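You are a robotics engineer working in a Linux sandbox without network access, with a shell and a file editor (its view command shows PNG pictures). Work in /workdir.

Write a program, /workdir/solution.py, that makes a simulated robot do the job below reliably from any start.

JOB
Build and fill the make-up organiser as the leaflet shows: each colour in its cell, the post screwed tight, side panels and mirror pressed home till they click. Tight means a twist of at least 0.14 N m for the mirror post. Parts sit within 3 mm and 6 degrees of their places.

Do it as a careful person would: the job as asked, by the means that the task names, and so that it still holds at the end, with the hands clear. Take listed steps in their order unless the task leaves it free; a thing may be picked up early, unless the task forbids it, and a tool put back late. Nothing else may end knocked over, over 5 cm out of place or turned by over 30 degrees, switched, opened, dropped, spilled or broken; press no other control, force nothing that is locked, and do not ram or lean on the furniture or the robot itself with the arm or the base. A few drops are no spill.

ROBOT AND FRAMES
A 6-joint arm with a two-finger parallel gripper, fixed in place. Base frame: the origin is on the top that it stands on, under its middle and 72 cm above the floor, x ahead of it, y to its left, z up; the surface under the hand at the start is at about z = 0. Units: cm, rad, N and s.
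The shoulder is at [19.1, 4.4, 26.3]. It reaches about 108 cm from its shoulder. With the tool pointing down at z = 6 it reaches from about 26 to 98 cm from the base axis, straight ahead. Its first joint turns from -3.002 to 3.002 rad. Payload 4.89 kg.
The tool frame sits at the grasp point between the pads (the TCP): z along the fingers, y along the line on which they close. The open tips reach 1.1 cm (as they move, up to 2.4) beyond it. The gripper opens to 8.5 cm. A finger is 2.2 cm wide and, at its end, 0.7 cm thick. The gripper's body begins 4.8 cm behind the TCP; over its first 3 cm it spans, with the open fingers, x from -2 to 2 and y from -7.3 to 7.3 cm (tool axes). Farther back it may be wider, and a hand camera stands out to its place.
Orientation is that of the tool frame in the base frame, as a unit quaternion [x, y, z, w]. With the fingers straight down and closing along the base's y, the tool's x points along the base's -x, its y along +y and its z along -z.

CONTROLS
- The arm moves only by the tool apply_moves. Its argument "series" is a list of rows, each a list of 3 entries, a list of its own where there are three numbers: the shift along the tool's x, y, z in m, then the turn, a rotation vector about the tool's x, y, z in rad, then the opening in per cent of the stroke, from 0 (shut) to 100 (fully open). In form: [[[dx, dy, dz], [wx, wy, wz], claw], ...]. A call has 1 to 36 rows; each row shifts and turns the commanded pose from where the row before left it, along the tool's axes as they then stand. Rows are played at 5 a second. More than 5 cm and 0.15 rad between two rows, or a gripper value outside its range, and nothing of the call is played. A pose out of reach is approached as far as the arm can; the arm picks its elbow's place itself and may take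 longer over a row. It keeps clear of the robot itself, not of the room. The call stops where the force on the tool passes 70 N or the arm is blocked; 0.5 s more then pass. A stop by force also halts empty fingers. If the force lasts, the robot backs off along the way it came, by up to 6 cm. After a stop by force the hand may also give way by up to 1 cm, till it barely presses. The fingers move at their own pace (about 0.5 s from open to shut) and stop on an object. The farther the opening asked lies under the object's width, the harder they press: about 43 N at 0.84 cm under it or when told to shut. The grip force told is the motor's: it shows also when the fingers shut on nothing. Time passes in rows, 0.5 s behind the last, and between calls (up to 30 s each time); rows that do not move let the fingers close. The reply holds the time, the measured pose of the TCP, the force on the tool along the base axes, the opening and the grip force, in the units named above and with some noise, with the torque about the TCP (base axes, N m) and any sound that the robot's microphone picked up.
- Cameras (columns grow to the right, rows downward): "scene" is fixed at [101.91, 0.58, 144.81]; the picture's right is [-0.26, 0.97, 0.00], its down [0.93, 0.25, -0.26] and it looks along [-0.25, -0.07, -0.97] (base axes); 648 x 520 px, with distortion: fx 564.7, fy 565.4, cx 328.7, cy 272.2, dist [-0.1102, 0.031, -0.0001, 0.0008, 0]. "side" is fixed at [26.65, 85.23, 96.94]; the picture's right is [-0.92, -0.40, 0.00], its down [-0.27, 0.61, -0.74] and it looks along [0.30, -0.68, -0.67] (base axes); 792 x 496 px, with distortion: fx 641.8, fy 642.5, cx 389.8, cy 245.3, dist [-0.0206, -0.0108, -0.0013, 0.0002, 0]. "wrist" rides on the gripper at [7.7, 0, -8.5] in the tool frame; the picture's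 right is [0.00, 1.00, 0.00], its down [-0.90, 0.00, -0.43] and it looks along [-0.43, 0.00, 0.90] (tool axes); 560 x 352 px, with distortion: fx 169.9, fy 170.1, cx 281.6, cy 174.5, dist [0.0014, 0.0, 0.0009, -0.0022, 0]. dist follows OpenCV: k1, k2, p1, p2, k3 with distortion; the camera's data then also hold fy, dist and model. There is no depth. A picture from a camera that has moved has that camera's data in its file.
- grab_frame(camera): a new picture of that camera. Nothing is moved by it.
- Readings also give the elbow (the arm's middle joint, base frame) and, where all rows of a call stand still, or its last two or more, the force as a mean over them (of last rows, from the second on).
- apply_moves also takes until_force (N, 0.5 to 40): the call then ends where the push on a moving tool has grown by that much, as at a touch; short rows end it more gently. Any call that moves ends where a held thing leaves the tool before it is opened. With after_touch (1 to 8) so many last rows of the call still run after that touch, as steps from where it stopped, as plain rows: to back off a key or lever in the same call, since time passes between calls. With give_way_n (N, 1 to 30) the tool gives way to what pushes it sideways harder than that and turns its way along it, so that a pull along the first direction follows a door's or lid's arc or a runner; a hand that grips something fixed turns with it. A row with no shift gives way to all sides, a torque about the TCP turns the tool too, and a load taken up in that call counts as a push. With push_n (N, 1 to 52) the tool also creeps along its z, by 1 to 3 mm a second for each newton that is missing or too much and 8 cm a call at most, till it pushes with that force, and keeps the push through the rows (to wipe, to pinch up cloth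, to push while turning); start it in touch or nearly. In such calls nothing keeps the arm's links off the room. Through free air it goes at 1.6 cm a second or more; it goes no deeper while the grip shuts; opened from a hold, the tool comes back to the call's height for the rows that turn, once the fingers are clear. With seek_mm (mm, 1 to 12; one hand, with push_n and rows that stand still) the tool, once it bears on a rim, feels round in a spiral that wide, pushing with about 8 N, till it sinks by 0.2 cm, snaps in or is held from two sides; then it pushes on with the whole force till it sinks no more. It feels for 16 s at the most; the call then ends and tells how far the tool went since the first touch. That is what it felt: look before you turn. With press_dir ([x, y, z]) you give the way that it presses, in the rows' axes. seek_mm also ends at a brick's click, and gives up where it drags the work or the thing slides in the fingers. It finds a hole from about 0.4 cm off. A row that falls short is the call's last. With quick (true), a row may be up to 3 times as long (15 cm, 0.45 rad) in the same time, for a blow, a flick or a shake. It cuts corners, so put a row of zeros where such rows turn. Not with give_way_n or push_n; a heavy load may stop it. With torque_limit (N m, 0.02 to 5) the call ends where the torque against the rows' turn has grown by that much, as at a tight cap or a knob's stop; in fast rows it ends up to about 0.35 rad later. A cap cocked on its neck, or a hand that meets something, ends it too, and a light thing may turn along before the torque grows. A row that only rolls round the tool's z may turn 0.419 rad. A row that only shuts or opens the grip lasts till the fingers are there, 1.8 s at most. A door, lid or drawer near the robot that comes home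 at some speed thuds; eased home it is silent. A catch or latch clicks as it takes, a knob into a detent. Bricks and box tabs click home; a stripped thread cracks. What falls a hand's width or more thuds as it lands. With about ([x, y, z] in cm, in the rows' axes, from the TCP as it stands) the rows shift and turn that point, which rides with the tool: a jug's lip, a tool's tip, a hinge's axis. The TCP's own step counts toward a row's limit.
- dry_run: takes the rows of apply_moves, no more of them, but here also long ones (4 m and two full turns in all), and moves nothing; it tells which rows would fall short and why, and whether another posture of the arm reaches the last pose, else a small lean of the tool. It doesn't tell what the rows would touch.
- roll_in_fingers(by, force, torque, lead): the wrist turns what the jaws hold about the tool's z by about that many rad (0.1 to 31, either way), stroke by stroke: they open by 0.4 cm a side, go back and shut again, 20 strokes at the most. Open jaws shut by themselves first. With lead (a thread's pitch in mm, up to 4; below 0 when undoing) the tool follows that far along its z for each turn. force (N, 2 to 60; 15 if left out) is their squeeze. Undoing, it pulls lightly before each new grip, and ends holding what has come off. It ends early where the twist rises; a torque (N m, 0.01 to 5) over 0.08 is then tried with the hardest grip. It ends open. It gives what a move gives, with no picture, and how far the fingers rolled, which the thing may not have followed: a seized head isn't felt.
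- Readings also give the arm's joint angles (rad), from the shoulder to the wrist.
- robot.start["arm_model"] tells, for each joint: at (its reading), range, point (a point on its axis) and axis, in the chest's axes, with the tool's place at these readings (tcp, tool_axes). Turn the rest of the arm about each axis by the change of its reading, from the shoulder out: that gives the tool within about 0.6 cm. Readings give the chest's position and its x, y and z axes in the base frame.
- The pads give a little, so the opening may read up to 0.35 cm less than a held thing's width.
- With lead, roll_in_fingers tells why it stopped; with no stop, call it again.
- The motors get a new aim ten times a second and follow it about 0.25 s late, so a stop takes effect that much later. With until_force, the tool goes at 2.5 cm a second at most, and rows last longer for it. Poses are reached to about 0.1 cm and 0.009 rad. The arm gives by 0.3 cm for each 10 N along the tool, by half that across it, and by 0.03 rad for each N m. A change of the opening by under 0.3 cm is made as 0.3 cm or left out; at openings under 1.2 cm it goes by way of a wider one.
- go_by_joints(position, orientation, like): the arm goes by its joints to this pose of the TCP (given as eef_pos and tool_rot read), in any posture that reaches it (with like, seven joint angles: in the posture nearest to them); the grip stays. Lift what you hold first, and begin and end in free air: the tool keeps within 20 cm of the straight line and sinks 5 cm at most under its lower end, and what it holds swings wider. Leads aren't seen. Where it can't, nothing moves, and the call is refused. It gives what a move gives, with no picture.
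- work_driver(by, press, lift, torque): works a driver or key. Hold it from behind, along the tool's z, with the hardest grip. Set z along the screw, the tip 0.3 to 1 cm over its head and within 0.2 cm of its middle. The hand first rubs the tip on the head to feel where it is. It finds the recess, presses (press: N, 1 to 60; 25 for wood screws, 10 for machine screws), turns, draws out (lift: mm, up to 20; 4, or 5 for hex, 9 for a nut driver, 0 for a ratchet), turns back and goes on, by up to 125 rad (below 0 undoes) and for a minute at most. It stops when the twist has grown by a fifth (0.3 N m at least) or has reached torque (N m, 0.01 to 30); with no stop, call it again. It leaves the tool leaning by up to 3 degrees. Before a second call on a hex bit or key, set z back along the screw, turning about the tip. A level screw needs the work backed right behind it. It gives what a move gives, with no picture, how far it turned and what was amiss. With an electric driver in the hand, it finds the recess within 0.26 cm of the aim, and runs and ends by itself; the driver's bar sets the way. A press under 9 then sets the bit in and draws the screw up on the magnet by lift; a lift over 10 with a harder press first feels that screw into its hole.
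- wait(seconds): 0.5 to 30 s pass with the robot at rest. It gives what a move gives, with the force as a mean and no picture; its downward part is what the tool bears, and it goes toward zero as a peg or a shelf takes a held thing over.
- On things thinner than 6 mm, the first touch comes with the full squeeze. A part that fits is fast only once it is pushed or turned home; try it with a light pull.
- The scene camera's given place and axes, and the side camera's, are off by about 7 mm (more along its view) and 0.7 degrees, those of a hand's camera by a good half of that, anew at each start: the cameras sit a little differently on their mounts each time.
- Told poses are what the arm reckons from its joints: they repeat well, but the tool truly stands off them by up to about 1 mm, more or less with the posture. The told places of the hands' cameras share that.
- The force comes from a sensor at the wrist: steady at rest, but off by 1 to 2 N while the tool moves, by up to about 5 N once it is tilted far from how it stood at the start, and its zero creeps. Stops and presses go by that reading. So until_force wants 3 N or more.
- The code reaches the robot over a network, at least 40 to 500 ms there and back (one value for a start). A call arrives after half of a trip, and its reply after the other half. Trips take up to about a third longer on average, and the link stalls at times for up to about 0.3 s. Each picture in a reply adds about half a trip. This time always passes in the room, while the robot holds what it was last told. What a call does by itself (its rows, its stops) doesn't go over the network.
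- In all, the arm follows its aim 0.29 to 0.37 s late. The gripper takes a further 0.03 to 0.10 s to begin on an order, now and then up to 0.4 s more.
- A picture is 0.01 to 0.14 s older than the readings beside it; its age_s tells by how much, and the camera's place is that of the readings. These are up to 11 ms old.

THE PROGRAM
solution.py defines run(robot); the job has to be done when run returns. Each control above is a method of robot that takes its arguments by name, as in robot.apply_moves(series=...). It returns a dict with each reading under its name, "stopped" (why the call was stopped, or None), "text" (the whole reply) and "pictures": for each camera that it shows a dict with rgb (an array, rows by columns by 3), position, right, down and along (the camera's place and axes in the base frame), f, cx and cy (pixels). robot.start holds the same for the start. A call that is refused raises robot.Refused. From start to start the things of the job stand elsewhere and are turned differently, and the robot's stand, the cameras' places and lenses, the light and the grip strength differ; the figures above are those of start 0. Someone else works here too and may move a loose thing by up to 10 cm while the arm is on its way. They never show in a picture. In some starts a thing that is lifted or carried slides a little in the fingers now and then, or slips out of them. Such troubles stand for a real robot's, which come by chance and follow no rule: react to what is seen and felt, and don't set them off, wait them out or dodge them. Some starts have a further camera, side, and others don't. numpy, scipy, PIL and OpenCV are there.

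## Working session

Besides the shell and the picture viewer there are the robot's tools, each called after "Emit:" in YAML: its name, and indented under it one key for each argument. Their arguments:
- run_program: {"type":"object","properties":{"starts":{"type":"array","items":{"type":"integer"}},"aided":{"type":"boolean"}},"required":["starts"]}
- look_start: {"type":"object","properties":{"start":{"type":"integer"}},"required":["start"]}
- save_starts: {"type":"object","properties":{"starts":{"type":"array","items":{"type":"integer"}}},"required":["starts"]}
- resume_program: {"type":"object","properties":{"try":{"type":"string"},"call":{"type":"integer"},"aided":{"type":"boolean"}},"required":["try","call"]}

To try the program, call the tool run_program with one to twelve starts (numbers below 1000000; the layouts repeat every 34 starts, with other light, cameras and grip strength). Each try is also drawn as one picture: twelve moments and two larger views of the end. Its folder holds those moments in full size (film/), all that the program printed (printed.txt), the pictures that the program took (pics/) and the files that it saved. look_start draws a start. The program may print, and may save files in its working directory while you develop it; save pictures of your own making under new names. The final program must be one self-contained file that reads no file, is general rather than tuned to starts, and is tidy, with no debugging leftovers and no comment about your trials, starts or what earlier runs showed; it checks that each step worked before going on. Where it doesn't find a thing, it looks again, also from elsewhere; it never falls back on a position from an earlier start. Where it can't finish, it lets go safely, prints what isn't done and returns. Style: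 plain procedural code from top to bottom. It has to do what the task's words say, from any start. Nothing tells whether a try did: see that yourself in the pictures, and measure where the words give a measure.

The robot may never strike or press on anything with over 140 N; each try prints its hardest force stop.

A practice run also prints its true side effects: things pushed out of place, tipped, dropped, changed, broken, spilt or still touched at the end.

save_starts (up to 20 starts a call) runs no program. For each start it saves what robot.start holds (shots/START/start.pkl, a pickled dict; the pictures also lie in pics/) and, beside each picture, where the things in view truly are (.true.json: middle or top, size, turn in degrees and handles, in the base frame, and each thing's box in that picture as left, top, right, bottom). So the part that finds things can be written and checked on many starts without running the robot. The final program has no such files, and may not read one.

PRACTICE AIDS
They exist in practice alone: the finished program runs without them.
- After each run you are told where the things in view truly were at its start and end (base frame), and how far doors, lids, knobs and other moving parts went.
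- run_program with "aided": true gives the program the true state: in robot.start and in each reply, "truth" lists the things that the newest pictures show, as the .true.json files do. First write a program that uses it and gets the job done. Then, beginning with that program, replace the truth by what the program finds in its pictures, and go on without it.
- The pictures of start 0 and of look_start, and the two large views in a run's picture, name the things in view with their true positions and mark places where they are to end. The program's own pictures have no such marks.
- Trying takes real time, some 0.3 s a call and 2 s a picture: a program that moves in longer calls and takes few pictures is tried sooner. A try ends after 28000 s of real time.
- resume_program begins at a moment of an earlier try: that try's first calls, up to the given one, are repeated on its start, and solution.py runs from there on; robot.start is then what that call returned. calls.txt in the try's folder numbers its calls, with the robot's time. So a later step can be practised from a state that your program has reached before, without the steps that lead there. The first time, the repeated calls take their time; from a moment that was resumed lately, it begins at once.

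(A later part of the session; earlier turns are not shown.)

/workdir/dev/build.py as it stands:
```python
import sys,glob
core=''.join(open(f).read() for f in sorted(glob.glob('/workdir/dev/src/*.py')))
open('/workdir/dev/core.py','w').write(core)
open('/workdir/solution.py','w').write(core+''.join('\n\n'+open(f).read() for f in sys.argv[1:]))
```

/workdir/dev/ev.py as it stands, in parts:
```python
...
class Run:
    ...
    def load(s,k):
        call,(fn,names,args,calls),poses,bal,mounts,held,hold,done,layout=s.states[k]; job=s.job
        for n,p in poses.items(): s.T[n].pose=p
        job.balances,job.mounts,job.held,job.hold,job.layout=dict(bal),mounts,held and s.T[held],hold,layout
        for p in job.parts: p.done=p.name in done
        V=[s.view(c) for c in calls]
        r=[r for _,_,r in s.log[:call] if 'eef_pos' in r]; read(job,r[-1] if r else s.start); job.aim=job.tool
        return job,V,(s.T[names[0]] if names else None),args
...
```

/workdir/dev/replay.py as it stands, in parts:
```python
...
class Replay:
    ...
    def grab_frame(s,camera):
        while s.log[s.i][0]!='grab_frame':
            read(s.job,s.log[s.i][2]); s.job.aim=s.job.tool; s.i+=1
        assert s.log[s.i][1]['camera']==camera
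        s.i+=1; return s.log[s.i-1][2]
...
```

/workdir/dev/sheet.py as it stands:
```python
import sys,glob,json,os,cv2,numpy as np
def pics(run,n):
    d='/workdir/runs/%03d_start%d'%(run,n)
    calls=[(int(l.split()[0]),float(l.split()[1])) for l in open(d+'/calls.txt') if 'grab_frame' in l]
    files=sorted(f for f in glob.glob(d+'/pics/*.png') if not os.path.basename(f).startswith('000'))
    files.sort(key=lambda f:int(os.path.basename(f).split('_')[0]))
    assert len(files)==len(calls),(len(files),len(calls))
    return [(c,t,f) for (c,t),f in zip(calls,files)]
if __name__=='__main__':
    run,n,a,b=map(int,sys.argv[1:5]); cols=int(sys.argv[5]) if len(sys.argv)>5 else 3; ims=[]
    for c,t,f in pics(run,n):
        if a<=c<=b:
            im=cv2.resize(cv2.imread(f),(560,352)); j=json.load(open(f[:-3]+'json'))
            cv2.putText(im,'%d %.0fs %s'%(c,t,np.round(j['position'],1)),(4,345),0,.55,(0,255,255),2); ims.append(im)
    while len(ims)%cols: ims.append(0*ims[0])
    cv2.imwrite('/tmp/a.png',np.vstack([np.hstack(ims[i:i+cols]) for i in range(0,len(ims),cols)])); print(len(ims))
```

View /tmp/a.png

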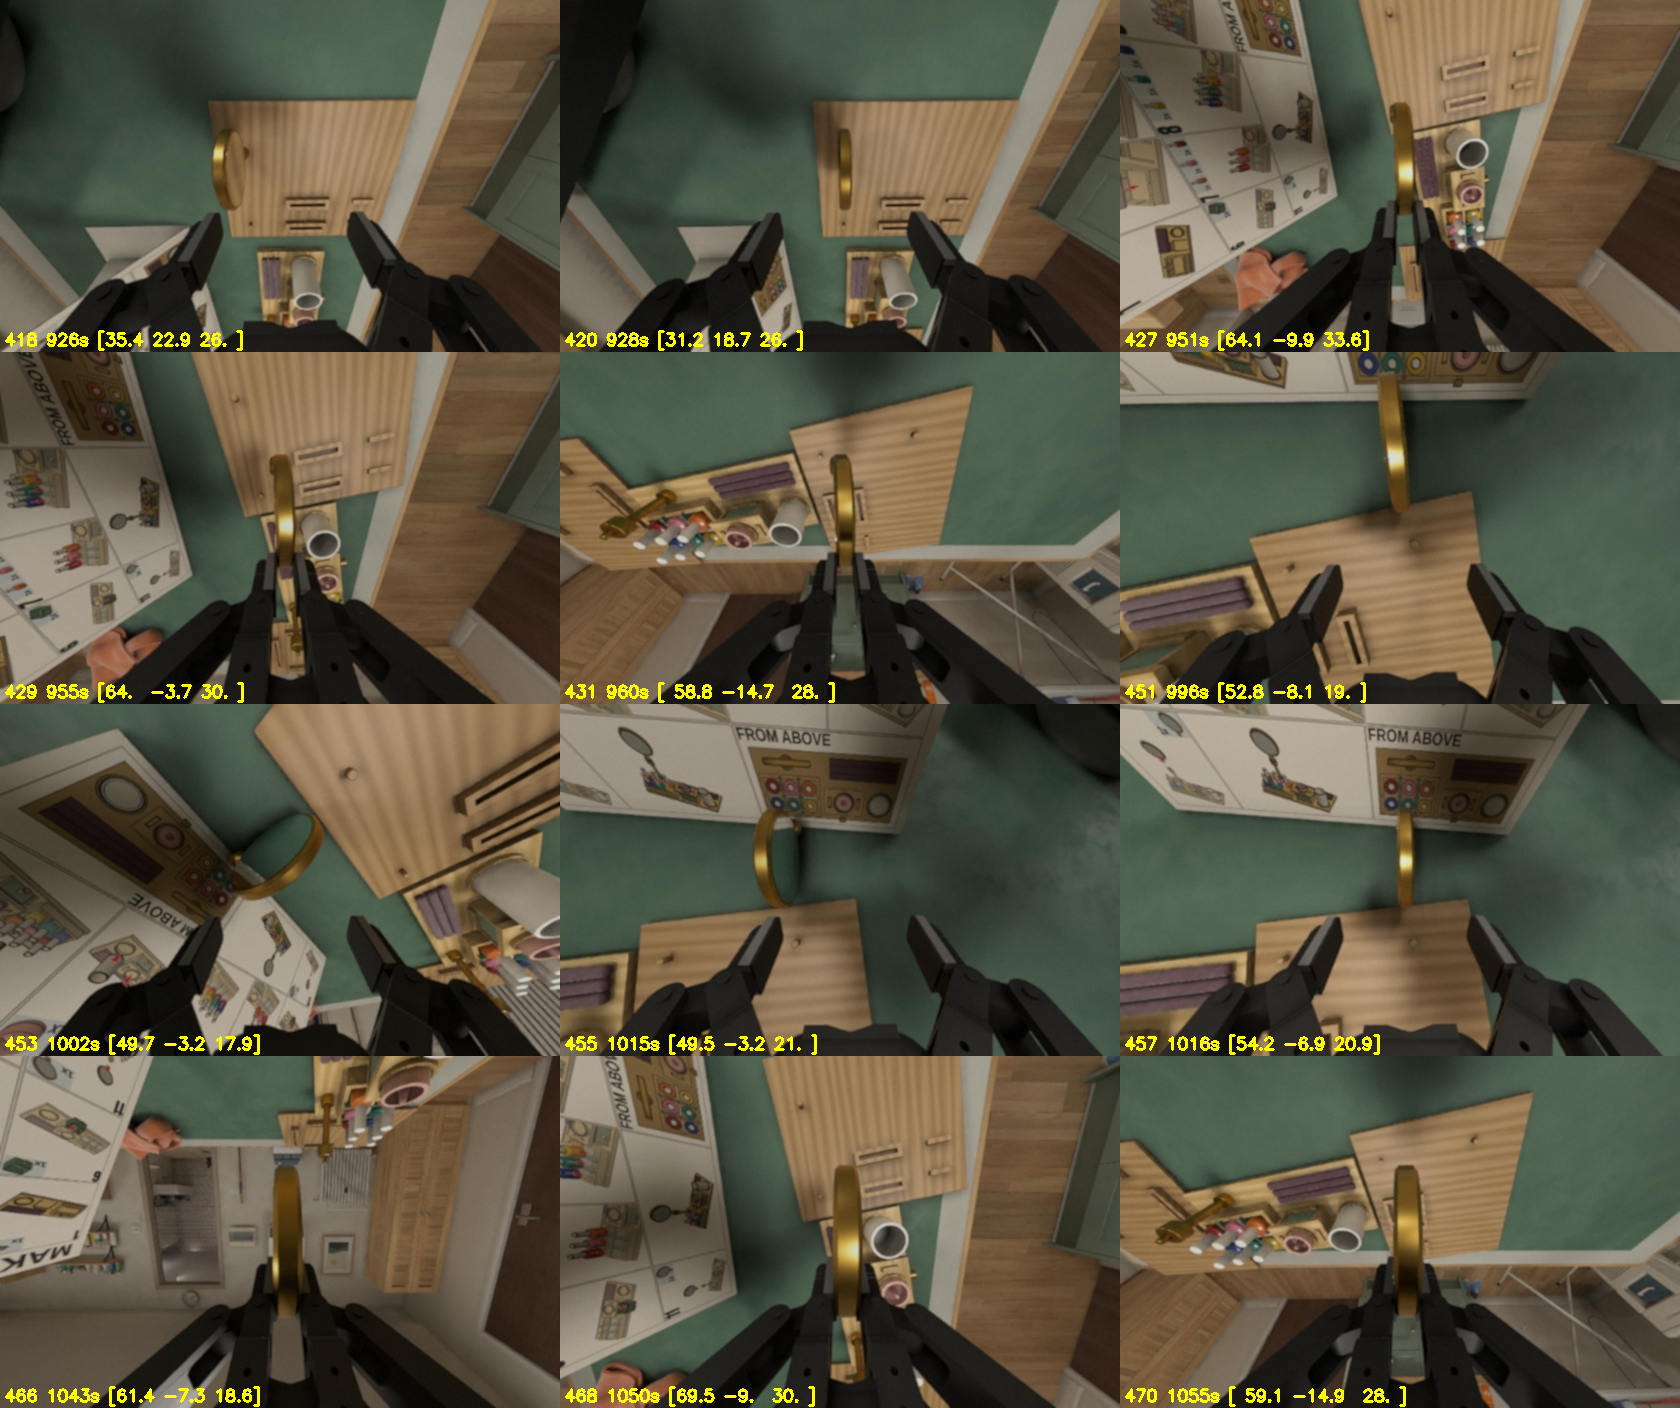

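View /workdir/runs/020_start117/film.png

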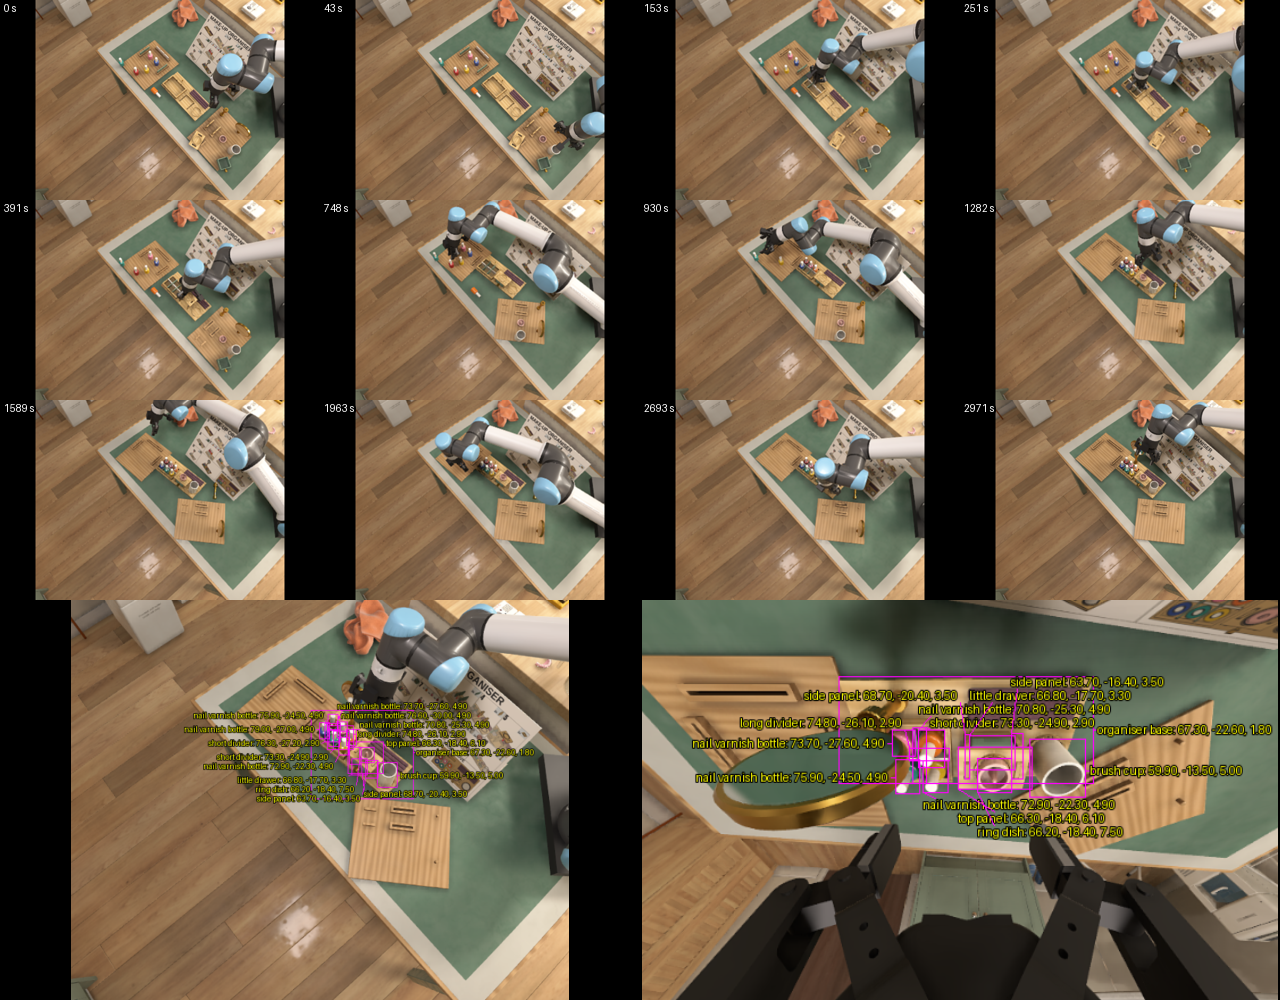

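```bash
cd /workdir/runs; for s in 115 119 123; do echo "== $s"; n=$(grep -n roll_ 020_start$s/calls.txt | tail -1 | cut -d: -f1); tail -n +$n 020_start$s/calls.txt | awk '{printf "%s:%s%s ", $1,int($2),($4=="grab_frame"?"G":"")}'; echo; done; grep -hE "mirror" 018_*/printed.txt 019*/printed.txt | grep -v truly | sort | uniq -c
```

```text
== 115
412:934 413:935 414:937 415:941 416:941G 417:943 418:943G 419:950 420:955 421:956 422:958 423:965 424:966 425:967G 426:968 427:970 428:972 429:973 430:974 431:975 432:976 433:978 434:979 435:980 436:981 437:983 438:984 439:985 440:987 441:992 442:993 443:996 444:997 445:998 446:1001 447:1003 448:1005 449:1007 450:1010 451:1011 452:1014 453:1015 454:1016 455:1018 456:1020 457:1020G 458:1025 459:1025G 460:1033 461:1034G 462:1037 463:1038G 464:1051 465:1051G 466:1055 467:1055G 468:1065 469:1065G 470:1067 471:1067G 472:1075 473:1079 474:1081 475:1083 476:1087 477:1088 478:1089 479:1093 480:1094 481:1095 482:1097 483:1099 484:1102 485:1102G 486:1104 487:1104G 488:1112 489:1117 490:1118 491:1120 492:1124 493:1125 494:1125G 495:1127 496:1131 497:1132 498:1133 499:1134 500:1135 501:1136 502:1138 503:1140 504:1142 505:1142G 506:1148 507:1148G 
== 119
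369:899 370:901 371:903 372:907 373:907G 374:909 375:909G 376:912 377:917 378:918 379:920 380:927 381:929 382:929G 383:931 384:935 385:936 386:938 387:940 388:940G 389:942 390:946 391:947 392:949 393:951 394:951G 395:953 396:957 397:958 398:960 399:962 400:962G 401:964 402:968 403:969 404:971 405:973 406:973G 407:975 408:979 409:980 410:982 411:984 412:984G 413:986 414:989 415:991 416:993 417:995 418:995G 419:997 420:1000 421:1003 422:1004 423:1004G 424:1006 425:1010 426:1011 427:1013 428:1015 429:1015G 430:1017 431:1020 432:1021 433:1023 434:1024 435:1025 436:1027 437:1028 438:1029 439:1031 440:1032 441:1034 442:1035 443:1036 444:1039 445:1044 446:1046 447:1049 448:1050 449:1052 450:1054 451:1056 452:1056G 453:1060 454:1061G 455:1071 456:1072G 457:1074 458:1074G 459:1081 460:1086 461:1087 462:1089 463:1095 464:1096 465:1096G 466:1098 467:1099 468:1104 469:1105 470:1106 471:1108 472:1109 473:1111 474:1112 475:1113 476:1114 477:1117 478:1119 479:1119G 480:1126 481:1126G 
== 123
423:1033 424:1034 425:1036 426:1040 427:1040G 428:1042 429:1042G 430:1049 431:1053 432:1054 433:1056 434:1064 435:1065 436:1065G 437:1066 438:1070 439:1072 440:1073 441:1074 442:1075 443:1077 444:1078 445:1079 446:1081 447:1082 448:1083 449:1085 450:1086 451:1088 452:1089 453:1089G 454:1091 455:1095 456:1096 457:1097 458:1099 459:1100 460:1101 461:1102 462:1104 463:1105 464:1106 465:1108 466:1109 467:1111 468:1116 469:1117 470:1121 471:1122 472:1124 473:1126 474:1128 475:1128G 476:1132 477:1132G 478:1140 479:1140G 480:1144 481:1144G 482:1158 483:1158G 484:1162 485:1162G 486:1172 487:1172G 488:1174 489:1174G 490:1181 491:1186 492:1187 493:1189 494:1196 495:1198 496:1198G 497:1199 498:1203 499:1205 500:1206 501:1207 502:1208 503:1209 504:1210 505:1212 506:1214 507:1217 508:1217G 509:1221 510:1221G 
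      1 Not done: drawer, red bottle, pink bottle, orange bottle, blue bottle, teal bottle, yellow bottle, brush cup, ring dish, mirror post, mirror
      1 mirror post: it slipped out of the fingers
```

```bash
cd /workdir/dev; awk '$2>385 && $2<760' ../runs/020_start117/calls.txt | awk '{printf "%s:%s%s ", $1,int($2),($4=="grab_frame"?"G":"")}'; echo; python - <<'E'
from sheet import *
print([(c,int(t)) for c,t,f in pics(20,117) if 385<t<760])
E
```

```text
176:385 177:390 178:391 179:391G 180:393 181:397 182:398 183:399 184:401 185:403 186:404 187:404G 188:406 189:406G 190:411 191:411G 192:413 193:413G 194:419 195:424 196:425 197:427 198:433 199:434 200:435 201:436G 202:442 203:442G 204:447 205:447G 206:454 207:456 208:457 209:460 210:462 211:464 212:465 213:466 214:467G 215:468 216:472 217:473 218:475 219:477 220:477G 221:478 222:482 223:484 224:486 225:487 226:488G 227:490 228:494 229:496 230:498 231:498G 232:500 233:504 234:505 235:508 236:509 237:509G 238:512 239:516 240:517 241:520 242:521 243:521G 244:524 245:527 246:529 247:531 248:533 249:533G 250:534 251:538 252:540 253:542 254:543 255:544G 256:545 257:549 258:550 259:552 260:554 261:556 262:556G 263:557 264:561 265:563 266:565 267:566 268:567G 269:569 270:573 271:575 272:577 273:580 274:581 275:584 276:585 277:586 278:588 279:589 280:590 281:593 282:594 283:595 284:598 285:599 286:600 287:603 288:604 289:605 290:606 291:609 292:610 293:612 294:612G 295:616 296:617G 297:625 298:625G 299:627 300:628G 301:634 302:638 303:639 304:642 305:644 306:645 307:646G 308:647 309:653 310:655 311:656 312:658 313:660 314:663 315:668 316:669 317:670 318:672 319:674 320:674G 321:676 322:676G 323:686 324:689 325:689G 326:693 327:693G 328:699 329:702 330:705 331:706 332:708 333:710 334:712 335:712G 336:714 337:714G 338:719 339:719G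 340:720 341:721G 342:736 343:736G 344:738 345:738G 346:748 347:752 348:753 349:755 350:759 
[(179, 391), (187, 404), (189, 406), (191, 411), (193, 413), (201, 436), (203, 442), (205, 447), (214, 467), (220, 477), (226, 488), (231, 498), (237, 509), (243, 521), (249, 533), (255, 544), (262, 556), (268, 567), (294, 612), (296, 617), (298, 625), (300, 628), (307, 646), (320, 674), (322, 676), (325, 689), (327, 693), (335, 712), (337, 714), (339, 719), (341, 721), (343, 736), (345, 738)]
```

```bash
cd /workdir/dev; python sheet.py 20 117 187 231
```

```text
12
```

View /tmp/a.png

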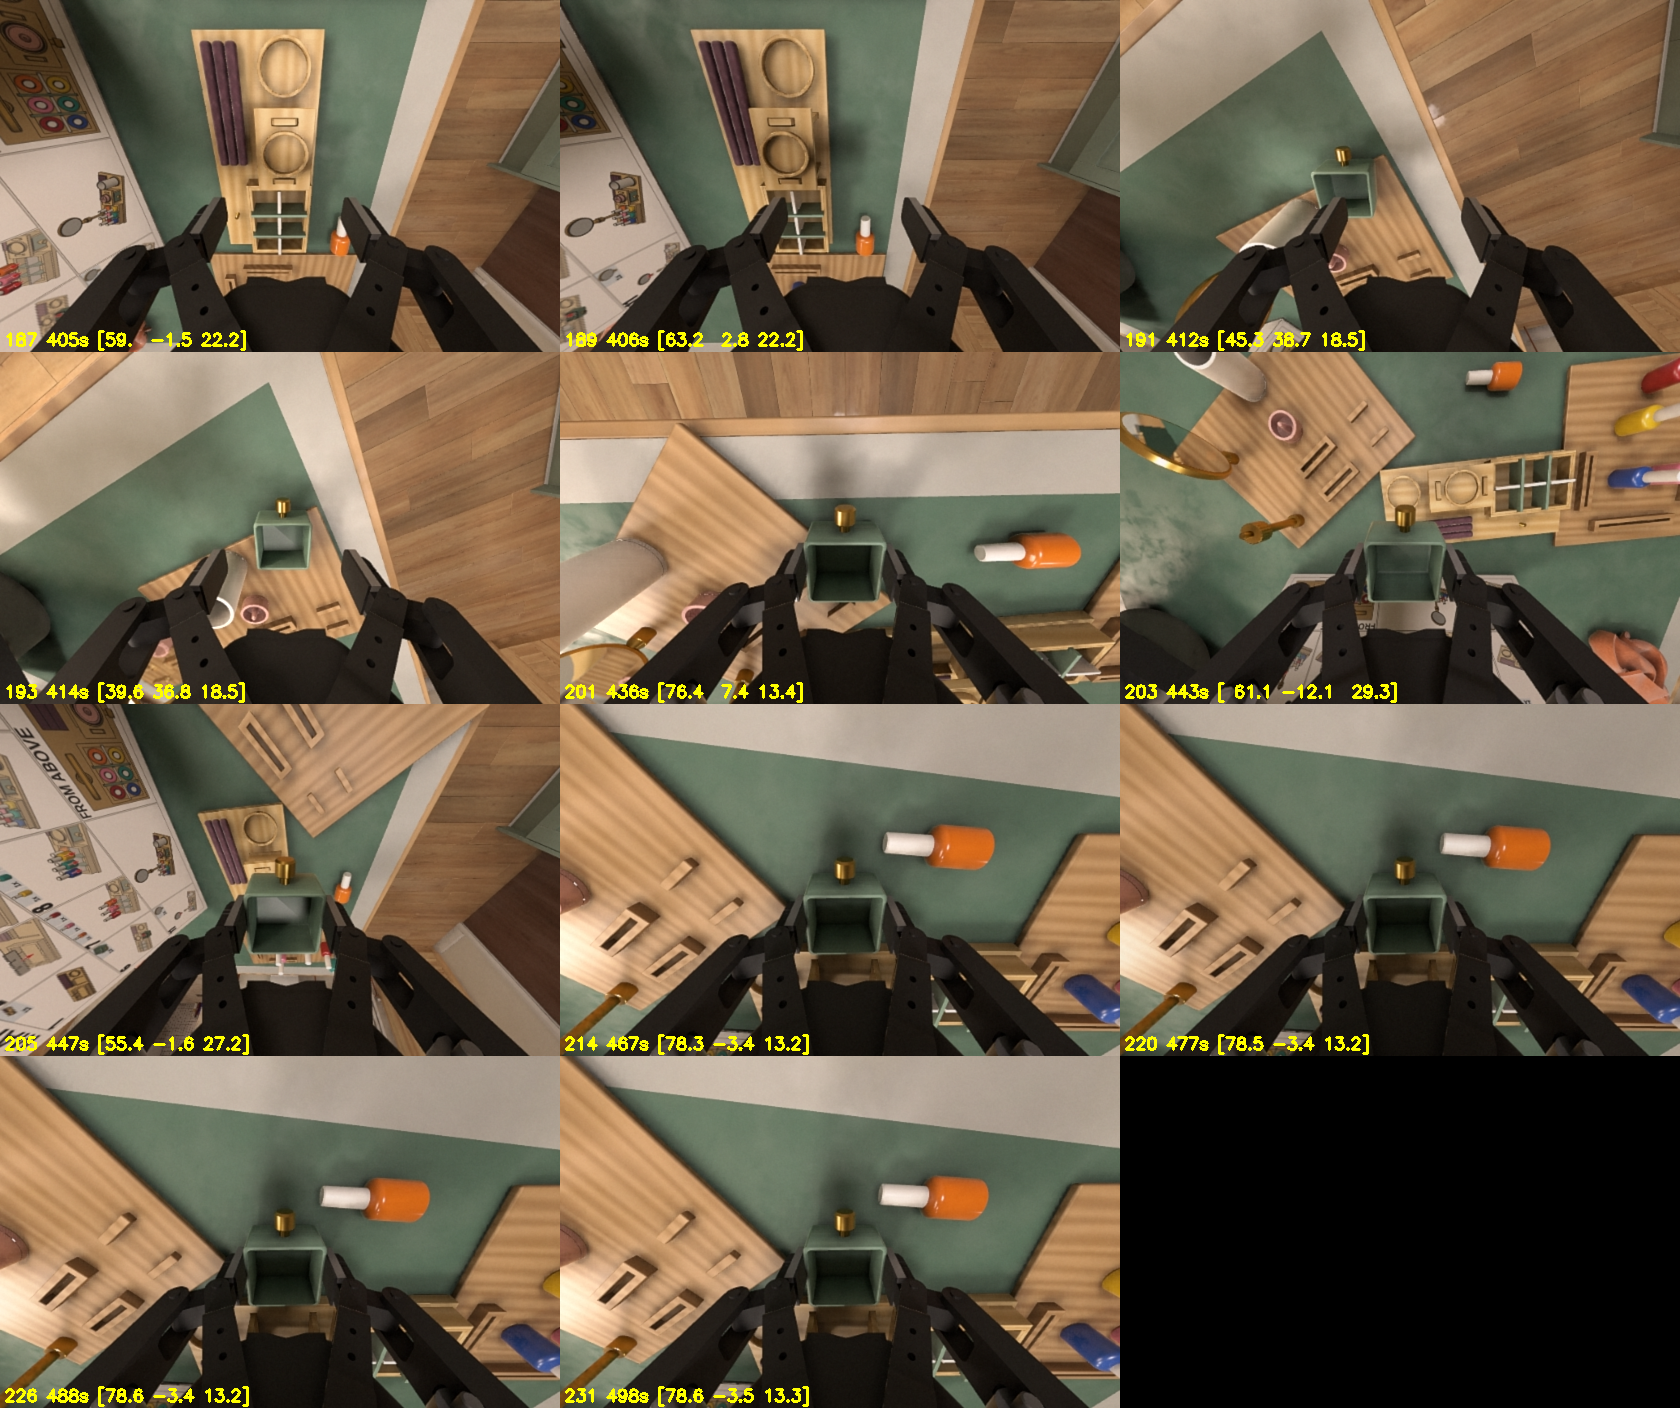

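```bash
cd /workdir/dev; awk '$2>245 && $2<392' ../runs/020_start117/calls.txt | awk '{printf "%s:%s%s ", $1,int($2),($4=="grab_frame"?"G":"")}'; echo; python sheet.py 20 117 130 180
```

```text
103:245 104:250 105:251 106:253 107:255 108:256 109:257G 110:258 111:259G 112:263 113:263G 114:265 115:265G 116:271 117:275 118:277 119:279 120:283 121:284 122:285 123:285G 124:287 125:290 126:292 127:293 128:294 129:295 130:296 131:298 132:300 133:303 134:303G 135:305 136:305G 137:311 138:316 139:317 140:319 141:323 142:324 143:324G 144:326 145:330 146:331 147:332 148:334 149:335 150:336 151:337 152:338 153:341 154:344 155:344G 156:346 157:346G 158:348 159:353 160:355 161:356 162:358 163:360 164:362 165:362G 166:366 167:366G 168:371 169:371G 170:373 171:373G 172:376 173:380 174:382 175:383 176:385 177:390 178:391 179:391G 
12
```

View /tmp/a.png

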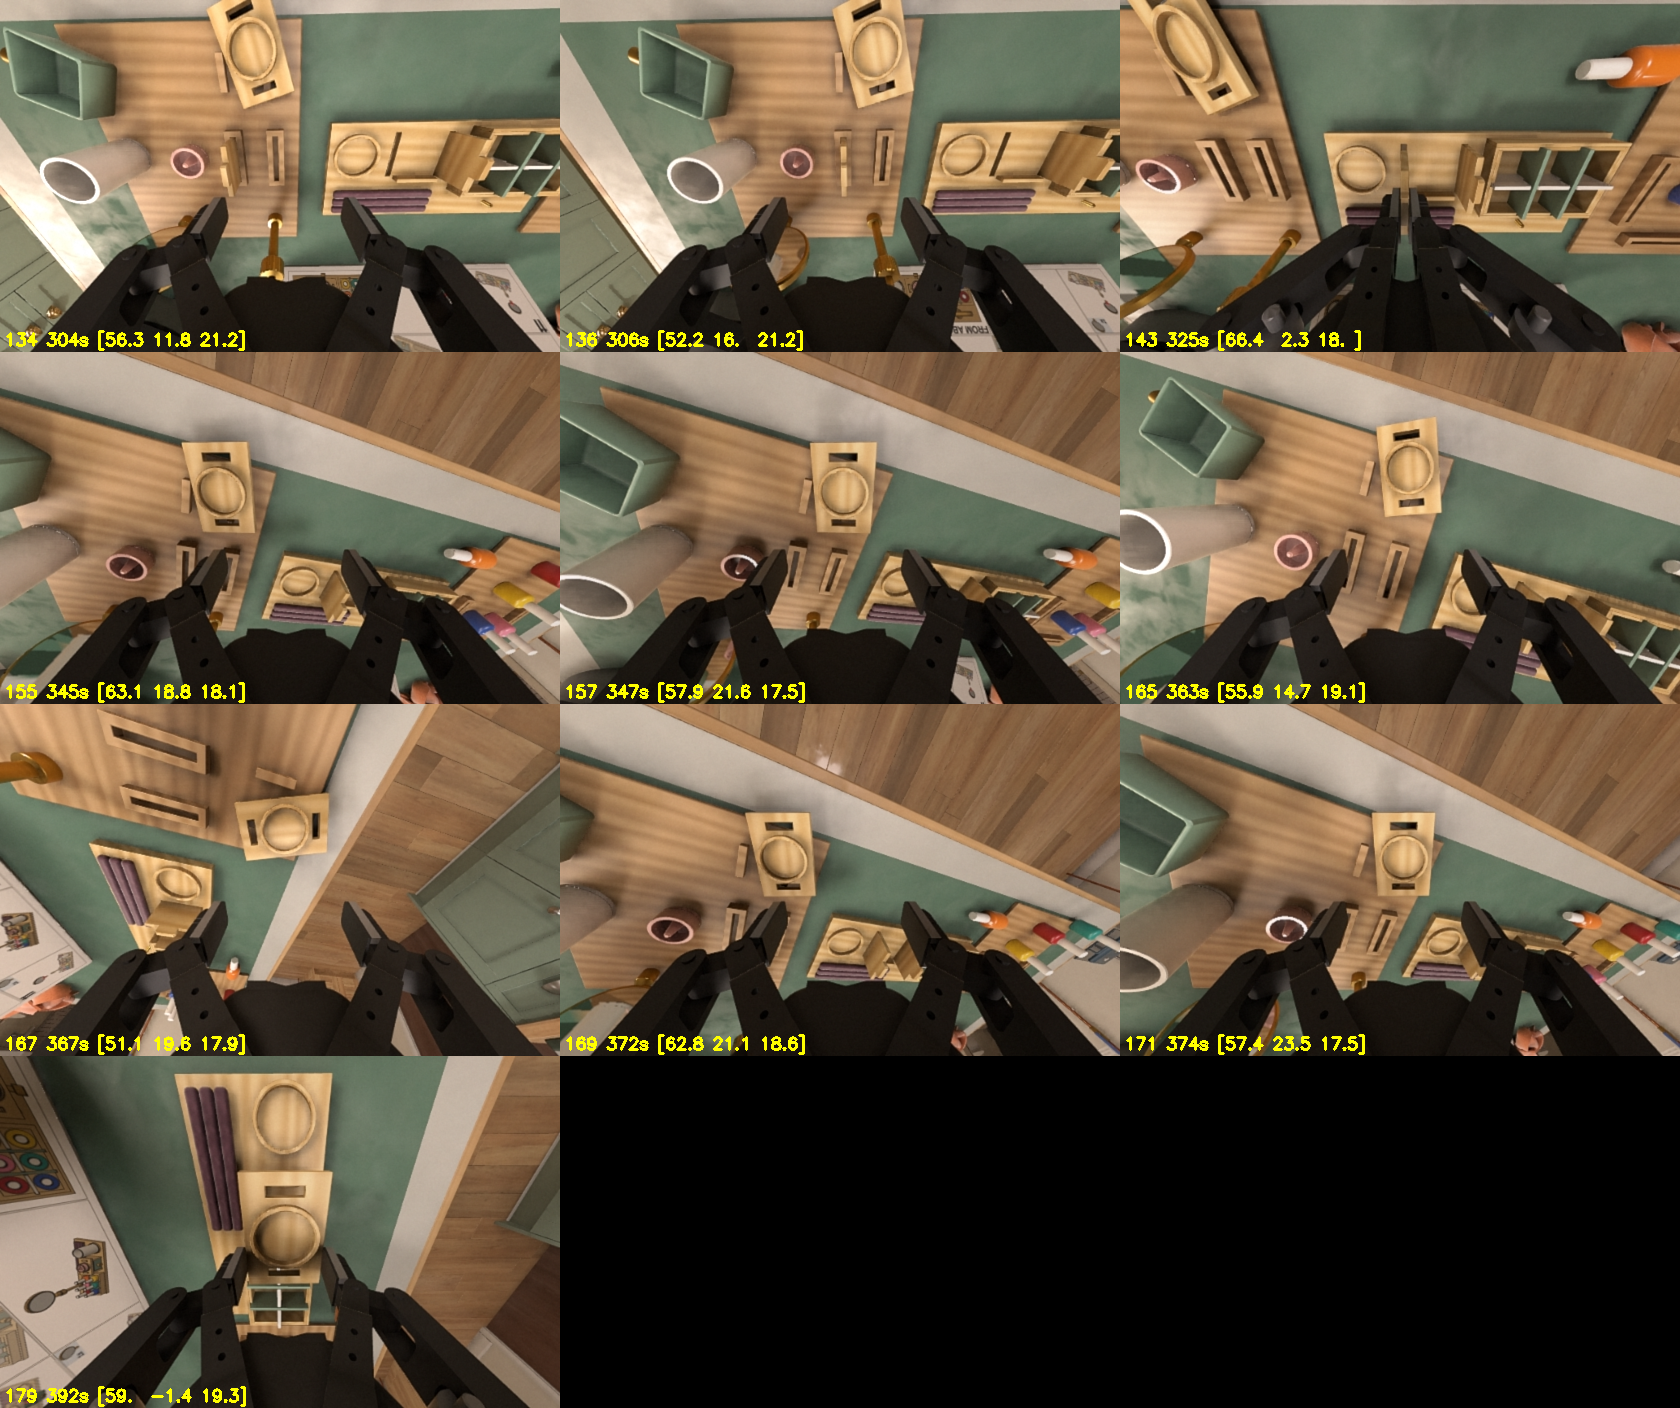

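```bash
cd /workdir/dev; cat > q10.py <<'E'
from sheet import *
sel=[(20,117,201),(20,117,307),(20,115,425),(20,115,494),(20,119,382),(20,119,465),(20,123,436),(20,123,496),(20,122,427),(20,122,466)]
# normal mirrors
for n in (114,116,120,121):
    P=pics(20,n); sel.append((20,n,P[-3][0]))
ims=[]
for r,n,c in sel:
    f=[f for k,t,f in pics(r,n) if k==c][0]; im=cv2.imread(f)[40:300,170:390]; im=cv2.resize(im,None,fx=1.5,fy=1.5,interpolation=cv2.INTER_CUBIC)
    cv2.putText(im,'%d:%d'%(n,c),(4,380),0,.6,(0,255,255),2); ims.append(im)
while len(ims)%5: ims.append(0*ims[0])
cv2.imwrite('/tmp/a.png',np.vstack([np.hstack(ims[i:i+5]) for i in range(0,len(ims),5)]))
E
python q10.py
```

```text
(no output)
```

View /tmp/a.png

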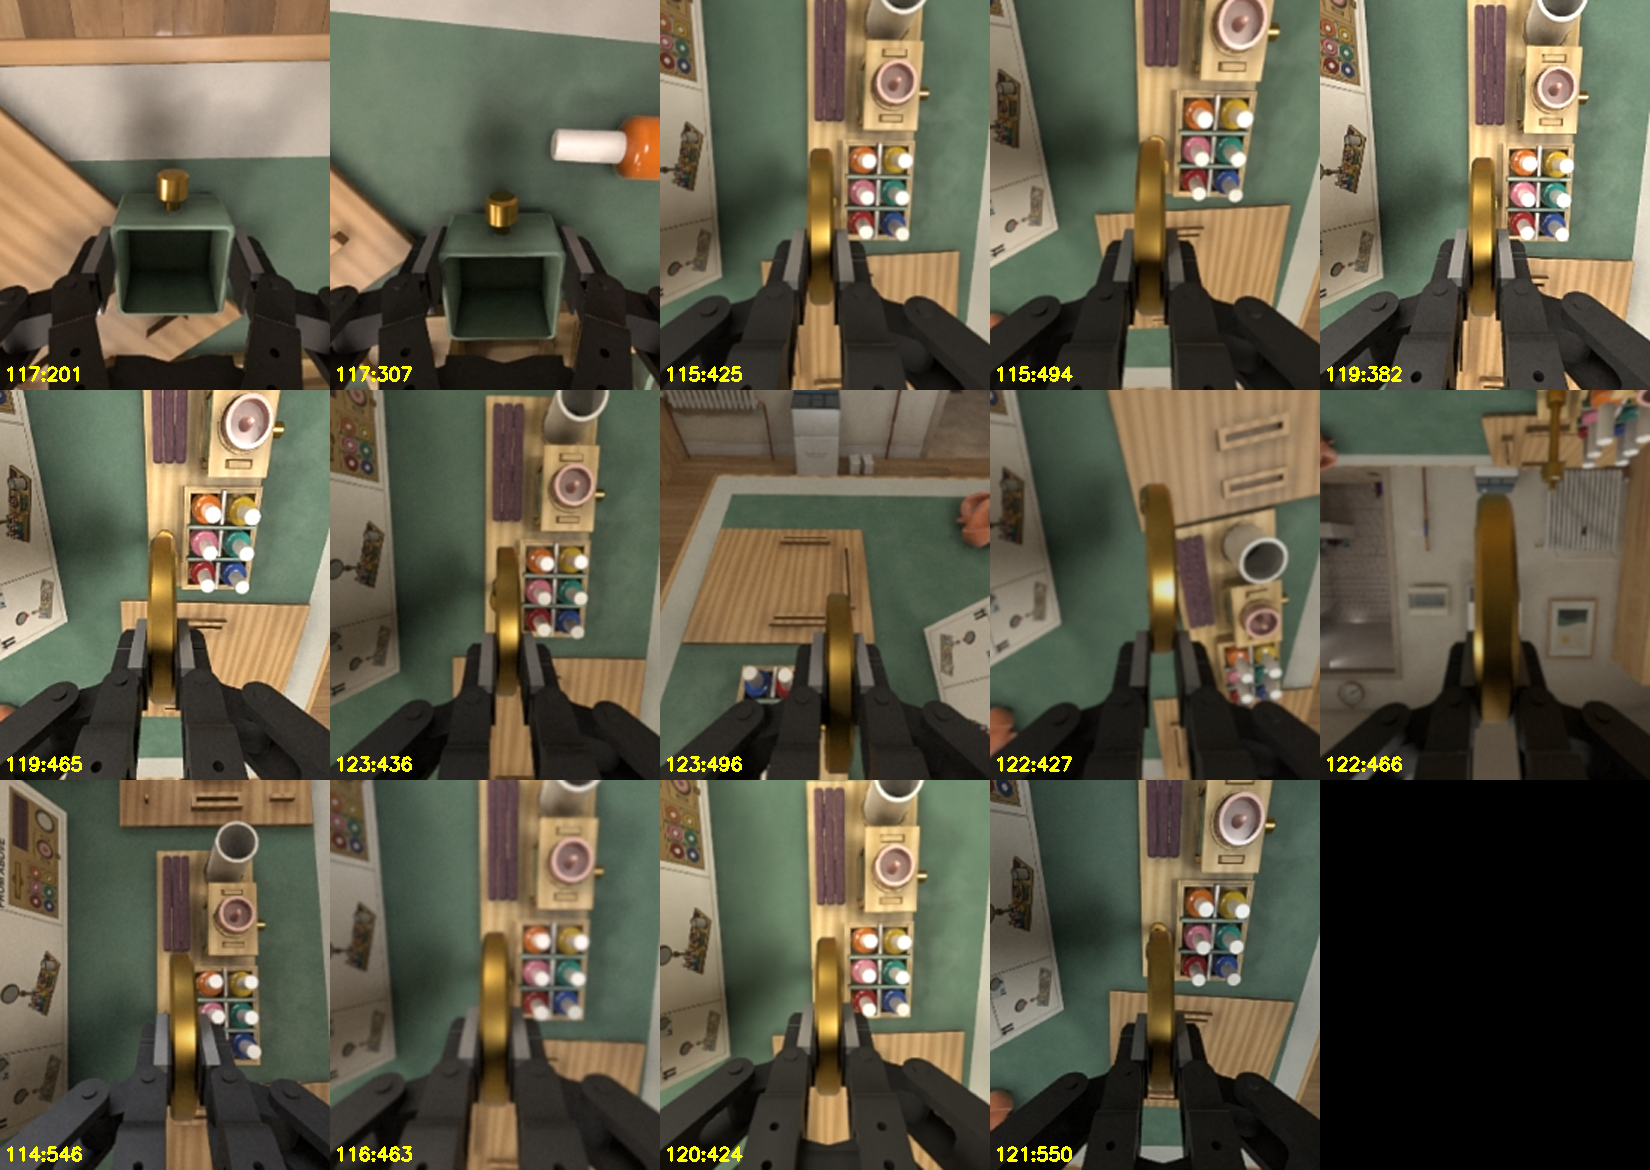

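```bash
cd /workdir; cat > solution.py <<'E'
import numpy as np, pickle
def run(robot):
    s=robot.start; print(s['text'][:700]); out=[s]
    for c in ('wrist','scene','side'):
        try: out.append(robot.grab_frame(camera=c))
        except robot.Refused as e: print(c,e)
    r=robot.wait(seconds=1); print(r['text'][:500])
    out.append(robot.grab_frame(camera='wrist'))
    print([t for t in out[-1].get('truth',[]) if 'drawer' in str(t)])
    pickle.dump(out,open('out.pkl','wb'))
E
```

```text
(no output)
```

Emit:
resume_program:
  try: "020_start117"
  call: 197
  aided: true

```text
start 117: the program ran to its end; ended at 431 s after 5 calls; force stops 0; side effects: tidy drawer is still touched; picture: runs/021_start117/film.png
truly, at the start (base frame, cm): organiser base middle [63.6, -9.9, 1.8], turned 135.0 degrees; long divider middle [79.6, -37.1, 2.4], turned 135.0 degrees; short divider middle [90.9, -37.8, 2.4], turned -135.0 degrees; short divider middle [78.8, -25.8, 2.4], turned -135.0 degrees; nail varnish bottle middle [94.4, -22.3, 4.4], turned 135.0 degrees; nail varnish bottle middle [87.0, -33.9, 4.4], turned 135.0 degrees; nail varnish bottle middle [81.2, -10.1, 1.5], turned -133.0 degrees; nail varnish bottle middle [82.7, -29.7, 4.4], turned 135.0 degrees; nail varnish bottle middle [104.4, -27.8, 4.4], turned -36.0 degrees; nail varnish bottle middle [88.3, -24.0, 4.4], turned 48.0 degrees; top panel middle [56.8, 16.2, 2.3], turned 61.0 degrees; little drawer middle [42.3, 28.5, 2.8], turned -161.0 degrees; ring dish middle [42.6, 14.6, 2.2], turned 135.0 degrees; brush cup middle [37.4, 20.6, 4.5], turned -91.0 degrees; side panel middle [50.2, 7.1, 3.8], turned 135.0 degrees; side panel middle [46.7, 10.6, 3.8],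 turned 135.0 degrees
truly, at the end (base frame, cm): organiser base middle [63.6, -9.9, 1.8], turned 135.0 degrees; long divider middle [70.7, -14.2, 2.9], turned 135.0 degrees; short divider middle [72.1, -15.6, 2.9], turned -135.0 degrees; short divider middle [69.4, -12.9, 2.9], turned -135.0 degrees; nail varnish bottle middle [94.3, -22.2, 4.4], turned 135.0 degrees; nail varnish bottle middle [86.8, -33.8, 4.4], turned 134.0 degrees; nail varnish bottle middle [81.2, -10.1, 1.5], turned -133.0 degrees; nail varnish bottle middle [82.6, -29.5, 4.4], turned 134.0 degrees; nail varnish bottle middle [104.2, -27.8, 4.4], turned -37.0 degrees; nail varnish bottle middle [88.2, -23.8, 4.4], turned 48.0 degrees; top panel middle [63.1, -5.6, 6.1], turned 135.0 degrees; little drawer middle [42.1, 28.8, 3.2], turned -162.0 degrees; ring dish middle [42.6, 14.7, 2.2], turned 135.0 degrees; brush cup middle [37.4, 20.6, 4.5], turned -91.0 degrees; side panel middle [65.3, -7.9, 3.5], turned 135.0 degrees; side panel middle [60.8, -3.4, 3.5], turned 135.0 degrees
time: 427.5
eef_pos: [41.89, 29.23, 6.57]
tool_rot: [0.586, 0.811, 0.0, 0.001]
contact_force: [-0.2, 0.3, -0.6]
wrist_torque: [-0.02, -0.02, -0.01]
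grip_width: 5.64
finger_force: 29.9
joint angles: [0.391, 0.393, 0.0, 2.271, 2.665, 1.573, 1.642]
elbow: [20.71, 6.79, 65.6]
joints allow a turn about the tool's z of: [1.396, -4.712]
chest position: [0.0, 0.0, 26.3]
chest axes: [[1.0, 0.0, 0.0], [0.0, 1.0, 0.0], [0.0, 0.0, 1.0]]
time: 430.5
eef_pos: [41.89, 29.23, 6.56]
tool_rot: [0.586, 0.811, 0.0, 0.001]
contact_force: [-0.3, 0.0, -0.6]
mean force: [-0.3, 0.16, -0.55]
wrist_torque: [0.01, -0.03, -0.03]
grip_width: 5.64
finger_force: 29.6
joint angles: [0.391, 0.393, 0.0, 2.271, 2.665, 1.573, 1.642]
elbow: [20.79, 6.8, 65.59]
chest position: [0.0, 0.0, 26.3]
chest axes: [[1.0, 0.0, 0.0], [0.0, 1.0, 0.0], [0.0, 0.0, 1.0]]
[{'name': 'little drawer', 'centre': [42.1, 28.8, 3.2], 'size': [5.6, 7.4, 3.7], 'yaw': -162.0, 'tilt': 6, 'foot_top_z': [1.0, 5.4]}]
```

Emit:
resume_program:
  try: "020_start122"
  call: 424
  aided: true

```text
start 122: the program ran to its end; ended at 945 s after 5 calls; force stops 0; side effects: tidy mirror is still touched; picture: runs/022_start122/film.png
truly, at the start (base frame, cm): organiser base middle [67.2, -6.4, 1.8], turned 135.0 degrees; long divider middle [82.7, -33.9, 2.4], turned 139.0 degrees; short divider middle [94.0, -33.9, 2.4], turned -131.0 degrees; short divider middle [81.2, -22.7, 2.4], turned -131.0 degrees; nail varnish bottle middle [96.5, -18.1, 4.4], turned 139.0 degrees; nail varnish bottle middle [89.9, -30.3, 4.4], turned 139.0 degrees; nail varnish bottle middle [93.3, -23.4, 4.4], turned -175.0 degrees; nail varnish bottle middle [85.3, -26.3, 4.4], turned 139.0 degrees; nail varnish bottle middle [101.3, -28.5, 4.4], turned -162.0 degrees; nail varnish bottle middle [91.0, -8.8, 4.4], turned -169.0 degrees; top panel middle [54.4, 27.4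, 1.6], turned 54.0 degrees; little drawer middle [46.4, 32.5, 2.8], turned -127.0 degrees; ring dish middle [46.2, 18.2, 2.2], turned 135.0 degrees; brush cup middle [39.8, 26.1, 4.5], turned 27.0 degrees; side panel middle [53.7, 10.6, 3.8], turned 135.0 degrees; side panel middle [50.2, 14.2, 3.8], turned 135.0 degrees
truly, at the end (base frame, cm): organiser base middle [67.1, -6.4, 1.8], turned 135.0 degrees; long divider middle [74.1, -10.8, 2.9], turned 134.0 degrees; short divider middle [75.5, -12.2, 2.9], turned -135.0 degrees; short divider middle [72.8, -9.5, 2.9], turned -135.0 degrees; nail varnish bottle middle [75.5, -15.0, 4.9], turned 141.0 degrees; nail varnish bottle middle [72.6, -12.2, 4.9], turned 134.0 degrees; nail varnish bottle middle [70.2, -9.4, 4.9], turned -179.0 degrees; nail varnish bottle middle [78.2, -12.1, 4.9], turned 137.0 degrees; nail varnish bottle middle [75.3, -9.4, 4.9], turned -147.0 degrees; nail varnish bottle middle [72.7, -6.8, 4.9], turned 163.0 degrees; top panel middle [66.4, -2.2, 6.1], turned 134.0 degrees; little drawer middle [67.1, -1.5, 3.3], turned 135.0 degrees; ring dish middle [66.4, -2.1, 7.5], turned 116.0 degrees; brush cup middle [60.8, 3.5, 5.0], turned -8.0 degrees; side panel middle [68.8, -4.5, 3.5], turned 135.0 degrees; side panel middle [64.2, 0.1, 3.5], turned 135.0 degrees
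time: 942.2
eef_pos: [36.63, 13.32, 14.11]
tool_rot: [0.388, 0.922, -0.001, 0.0]
contact_force: [-0.2, 0.2, -1.8]
wrist_torque: [-0.03, -0.04, 0.0]
grip_width: 1.2
finger_force: 28.6
joint angles: [-0.002, -0.101, 0.0, 2.555, 2.454, 1.573, 0.798]
elbow: [1.72, 0.72, 68.6]
joints allow a turn about the tool's z of: [2.269, -3.84]
chest position: [-0.0, 0.0, 26.3]
chest axes: [[1.0, 0.0, 0.0], [0.0, 1.0, 0.0], [0.0, 0.0, 1.0]]
time: 944.5
eef_pos: [36.64, 13.32, 14.11]
tool_rot: [0.388, 0.922, -0.001, 0.0]
contact_force: [0.0, 0.1, -1.4]
mean force: [-0.01, 0.01, -1.73]
wrist_torque: [0.01, -0.01, 0.0]
grip_width: 1.2
finger_force: 28.2
joint angles: [-0.002, -0.101, 0.0, 2.555, 2.454, 1.573, 0.798]
elbow: [1.72, 0.72, 68.6]
chest position: [-0.0, 0.0, 26.3]
chest axes: [[1.0, 0.0, 0.0], [0.0, 1.0, 0.0], [0.0, 0.0, 1.0]]
[{'name': 'little drawer', 'centre': [67.1, -1.5, 3.3], 'size': [5.6, 7.4, 3.7], 'yaw': 135.0, 'tilt': 0, 'foot_top_z': [1.4, 5.1]}]
```

```bash
cd /workdir/dev; python build.py; ls ../runs/022_start122/pics ../runs/021_start117/pics | grep png | tr '\n' ' '; python - <<'E'
import pickle,cv2,numpy as np
ims=[]
for d in ('021_start117','022_start122'):
    o=pickle.load(open('/workdir/runs/%s/out.pkl'%d,'rb'))
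    for r in o[1:-1]:
        for c,p in r['pictures'].items():
            im=p['rgb'][...,::-1]
            if c!='wrist':
                P=np.array(o[0]['eef_pos'])-[0,0,5]-np.array(p['position']); x,y,z=[P@np.array(p[k]) for k in('right','down','along')]
                u,v=int(p['f']*x/z+p['cx']),int(p['f']*y/z+p['cy']); im=cv2.copyMakeBorder(im,200,200,200,200,0)[v+200-50:v+200+50,u+200-80:u+200+80]
            ims.append(cv2.resize(im,(560,352),interpolation=cv2.INTER_CUBIC))
while len(ims)%3: ims.append(0*ims[0])
cv2.imwrite('/tmp/a.png',np.vstack([np.hstack(ims[i:i+3]) for i in range(0,len(ims),3)]))
E
```

```text
232_wrist.png 233_scene.png 234_side.png 236_wrist.png 474_wrist.png 475_scene.png 476_side.png 478_wrist.png 
```

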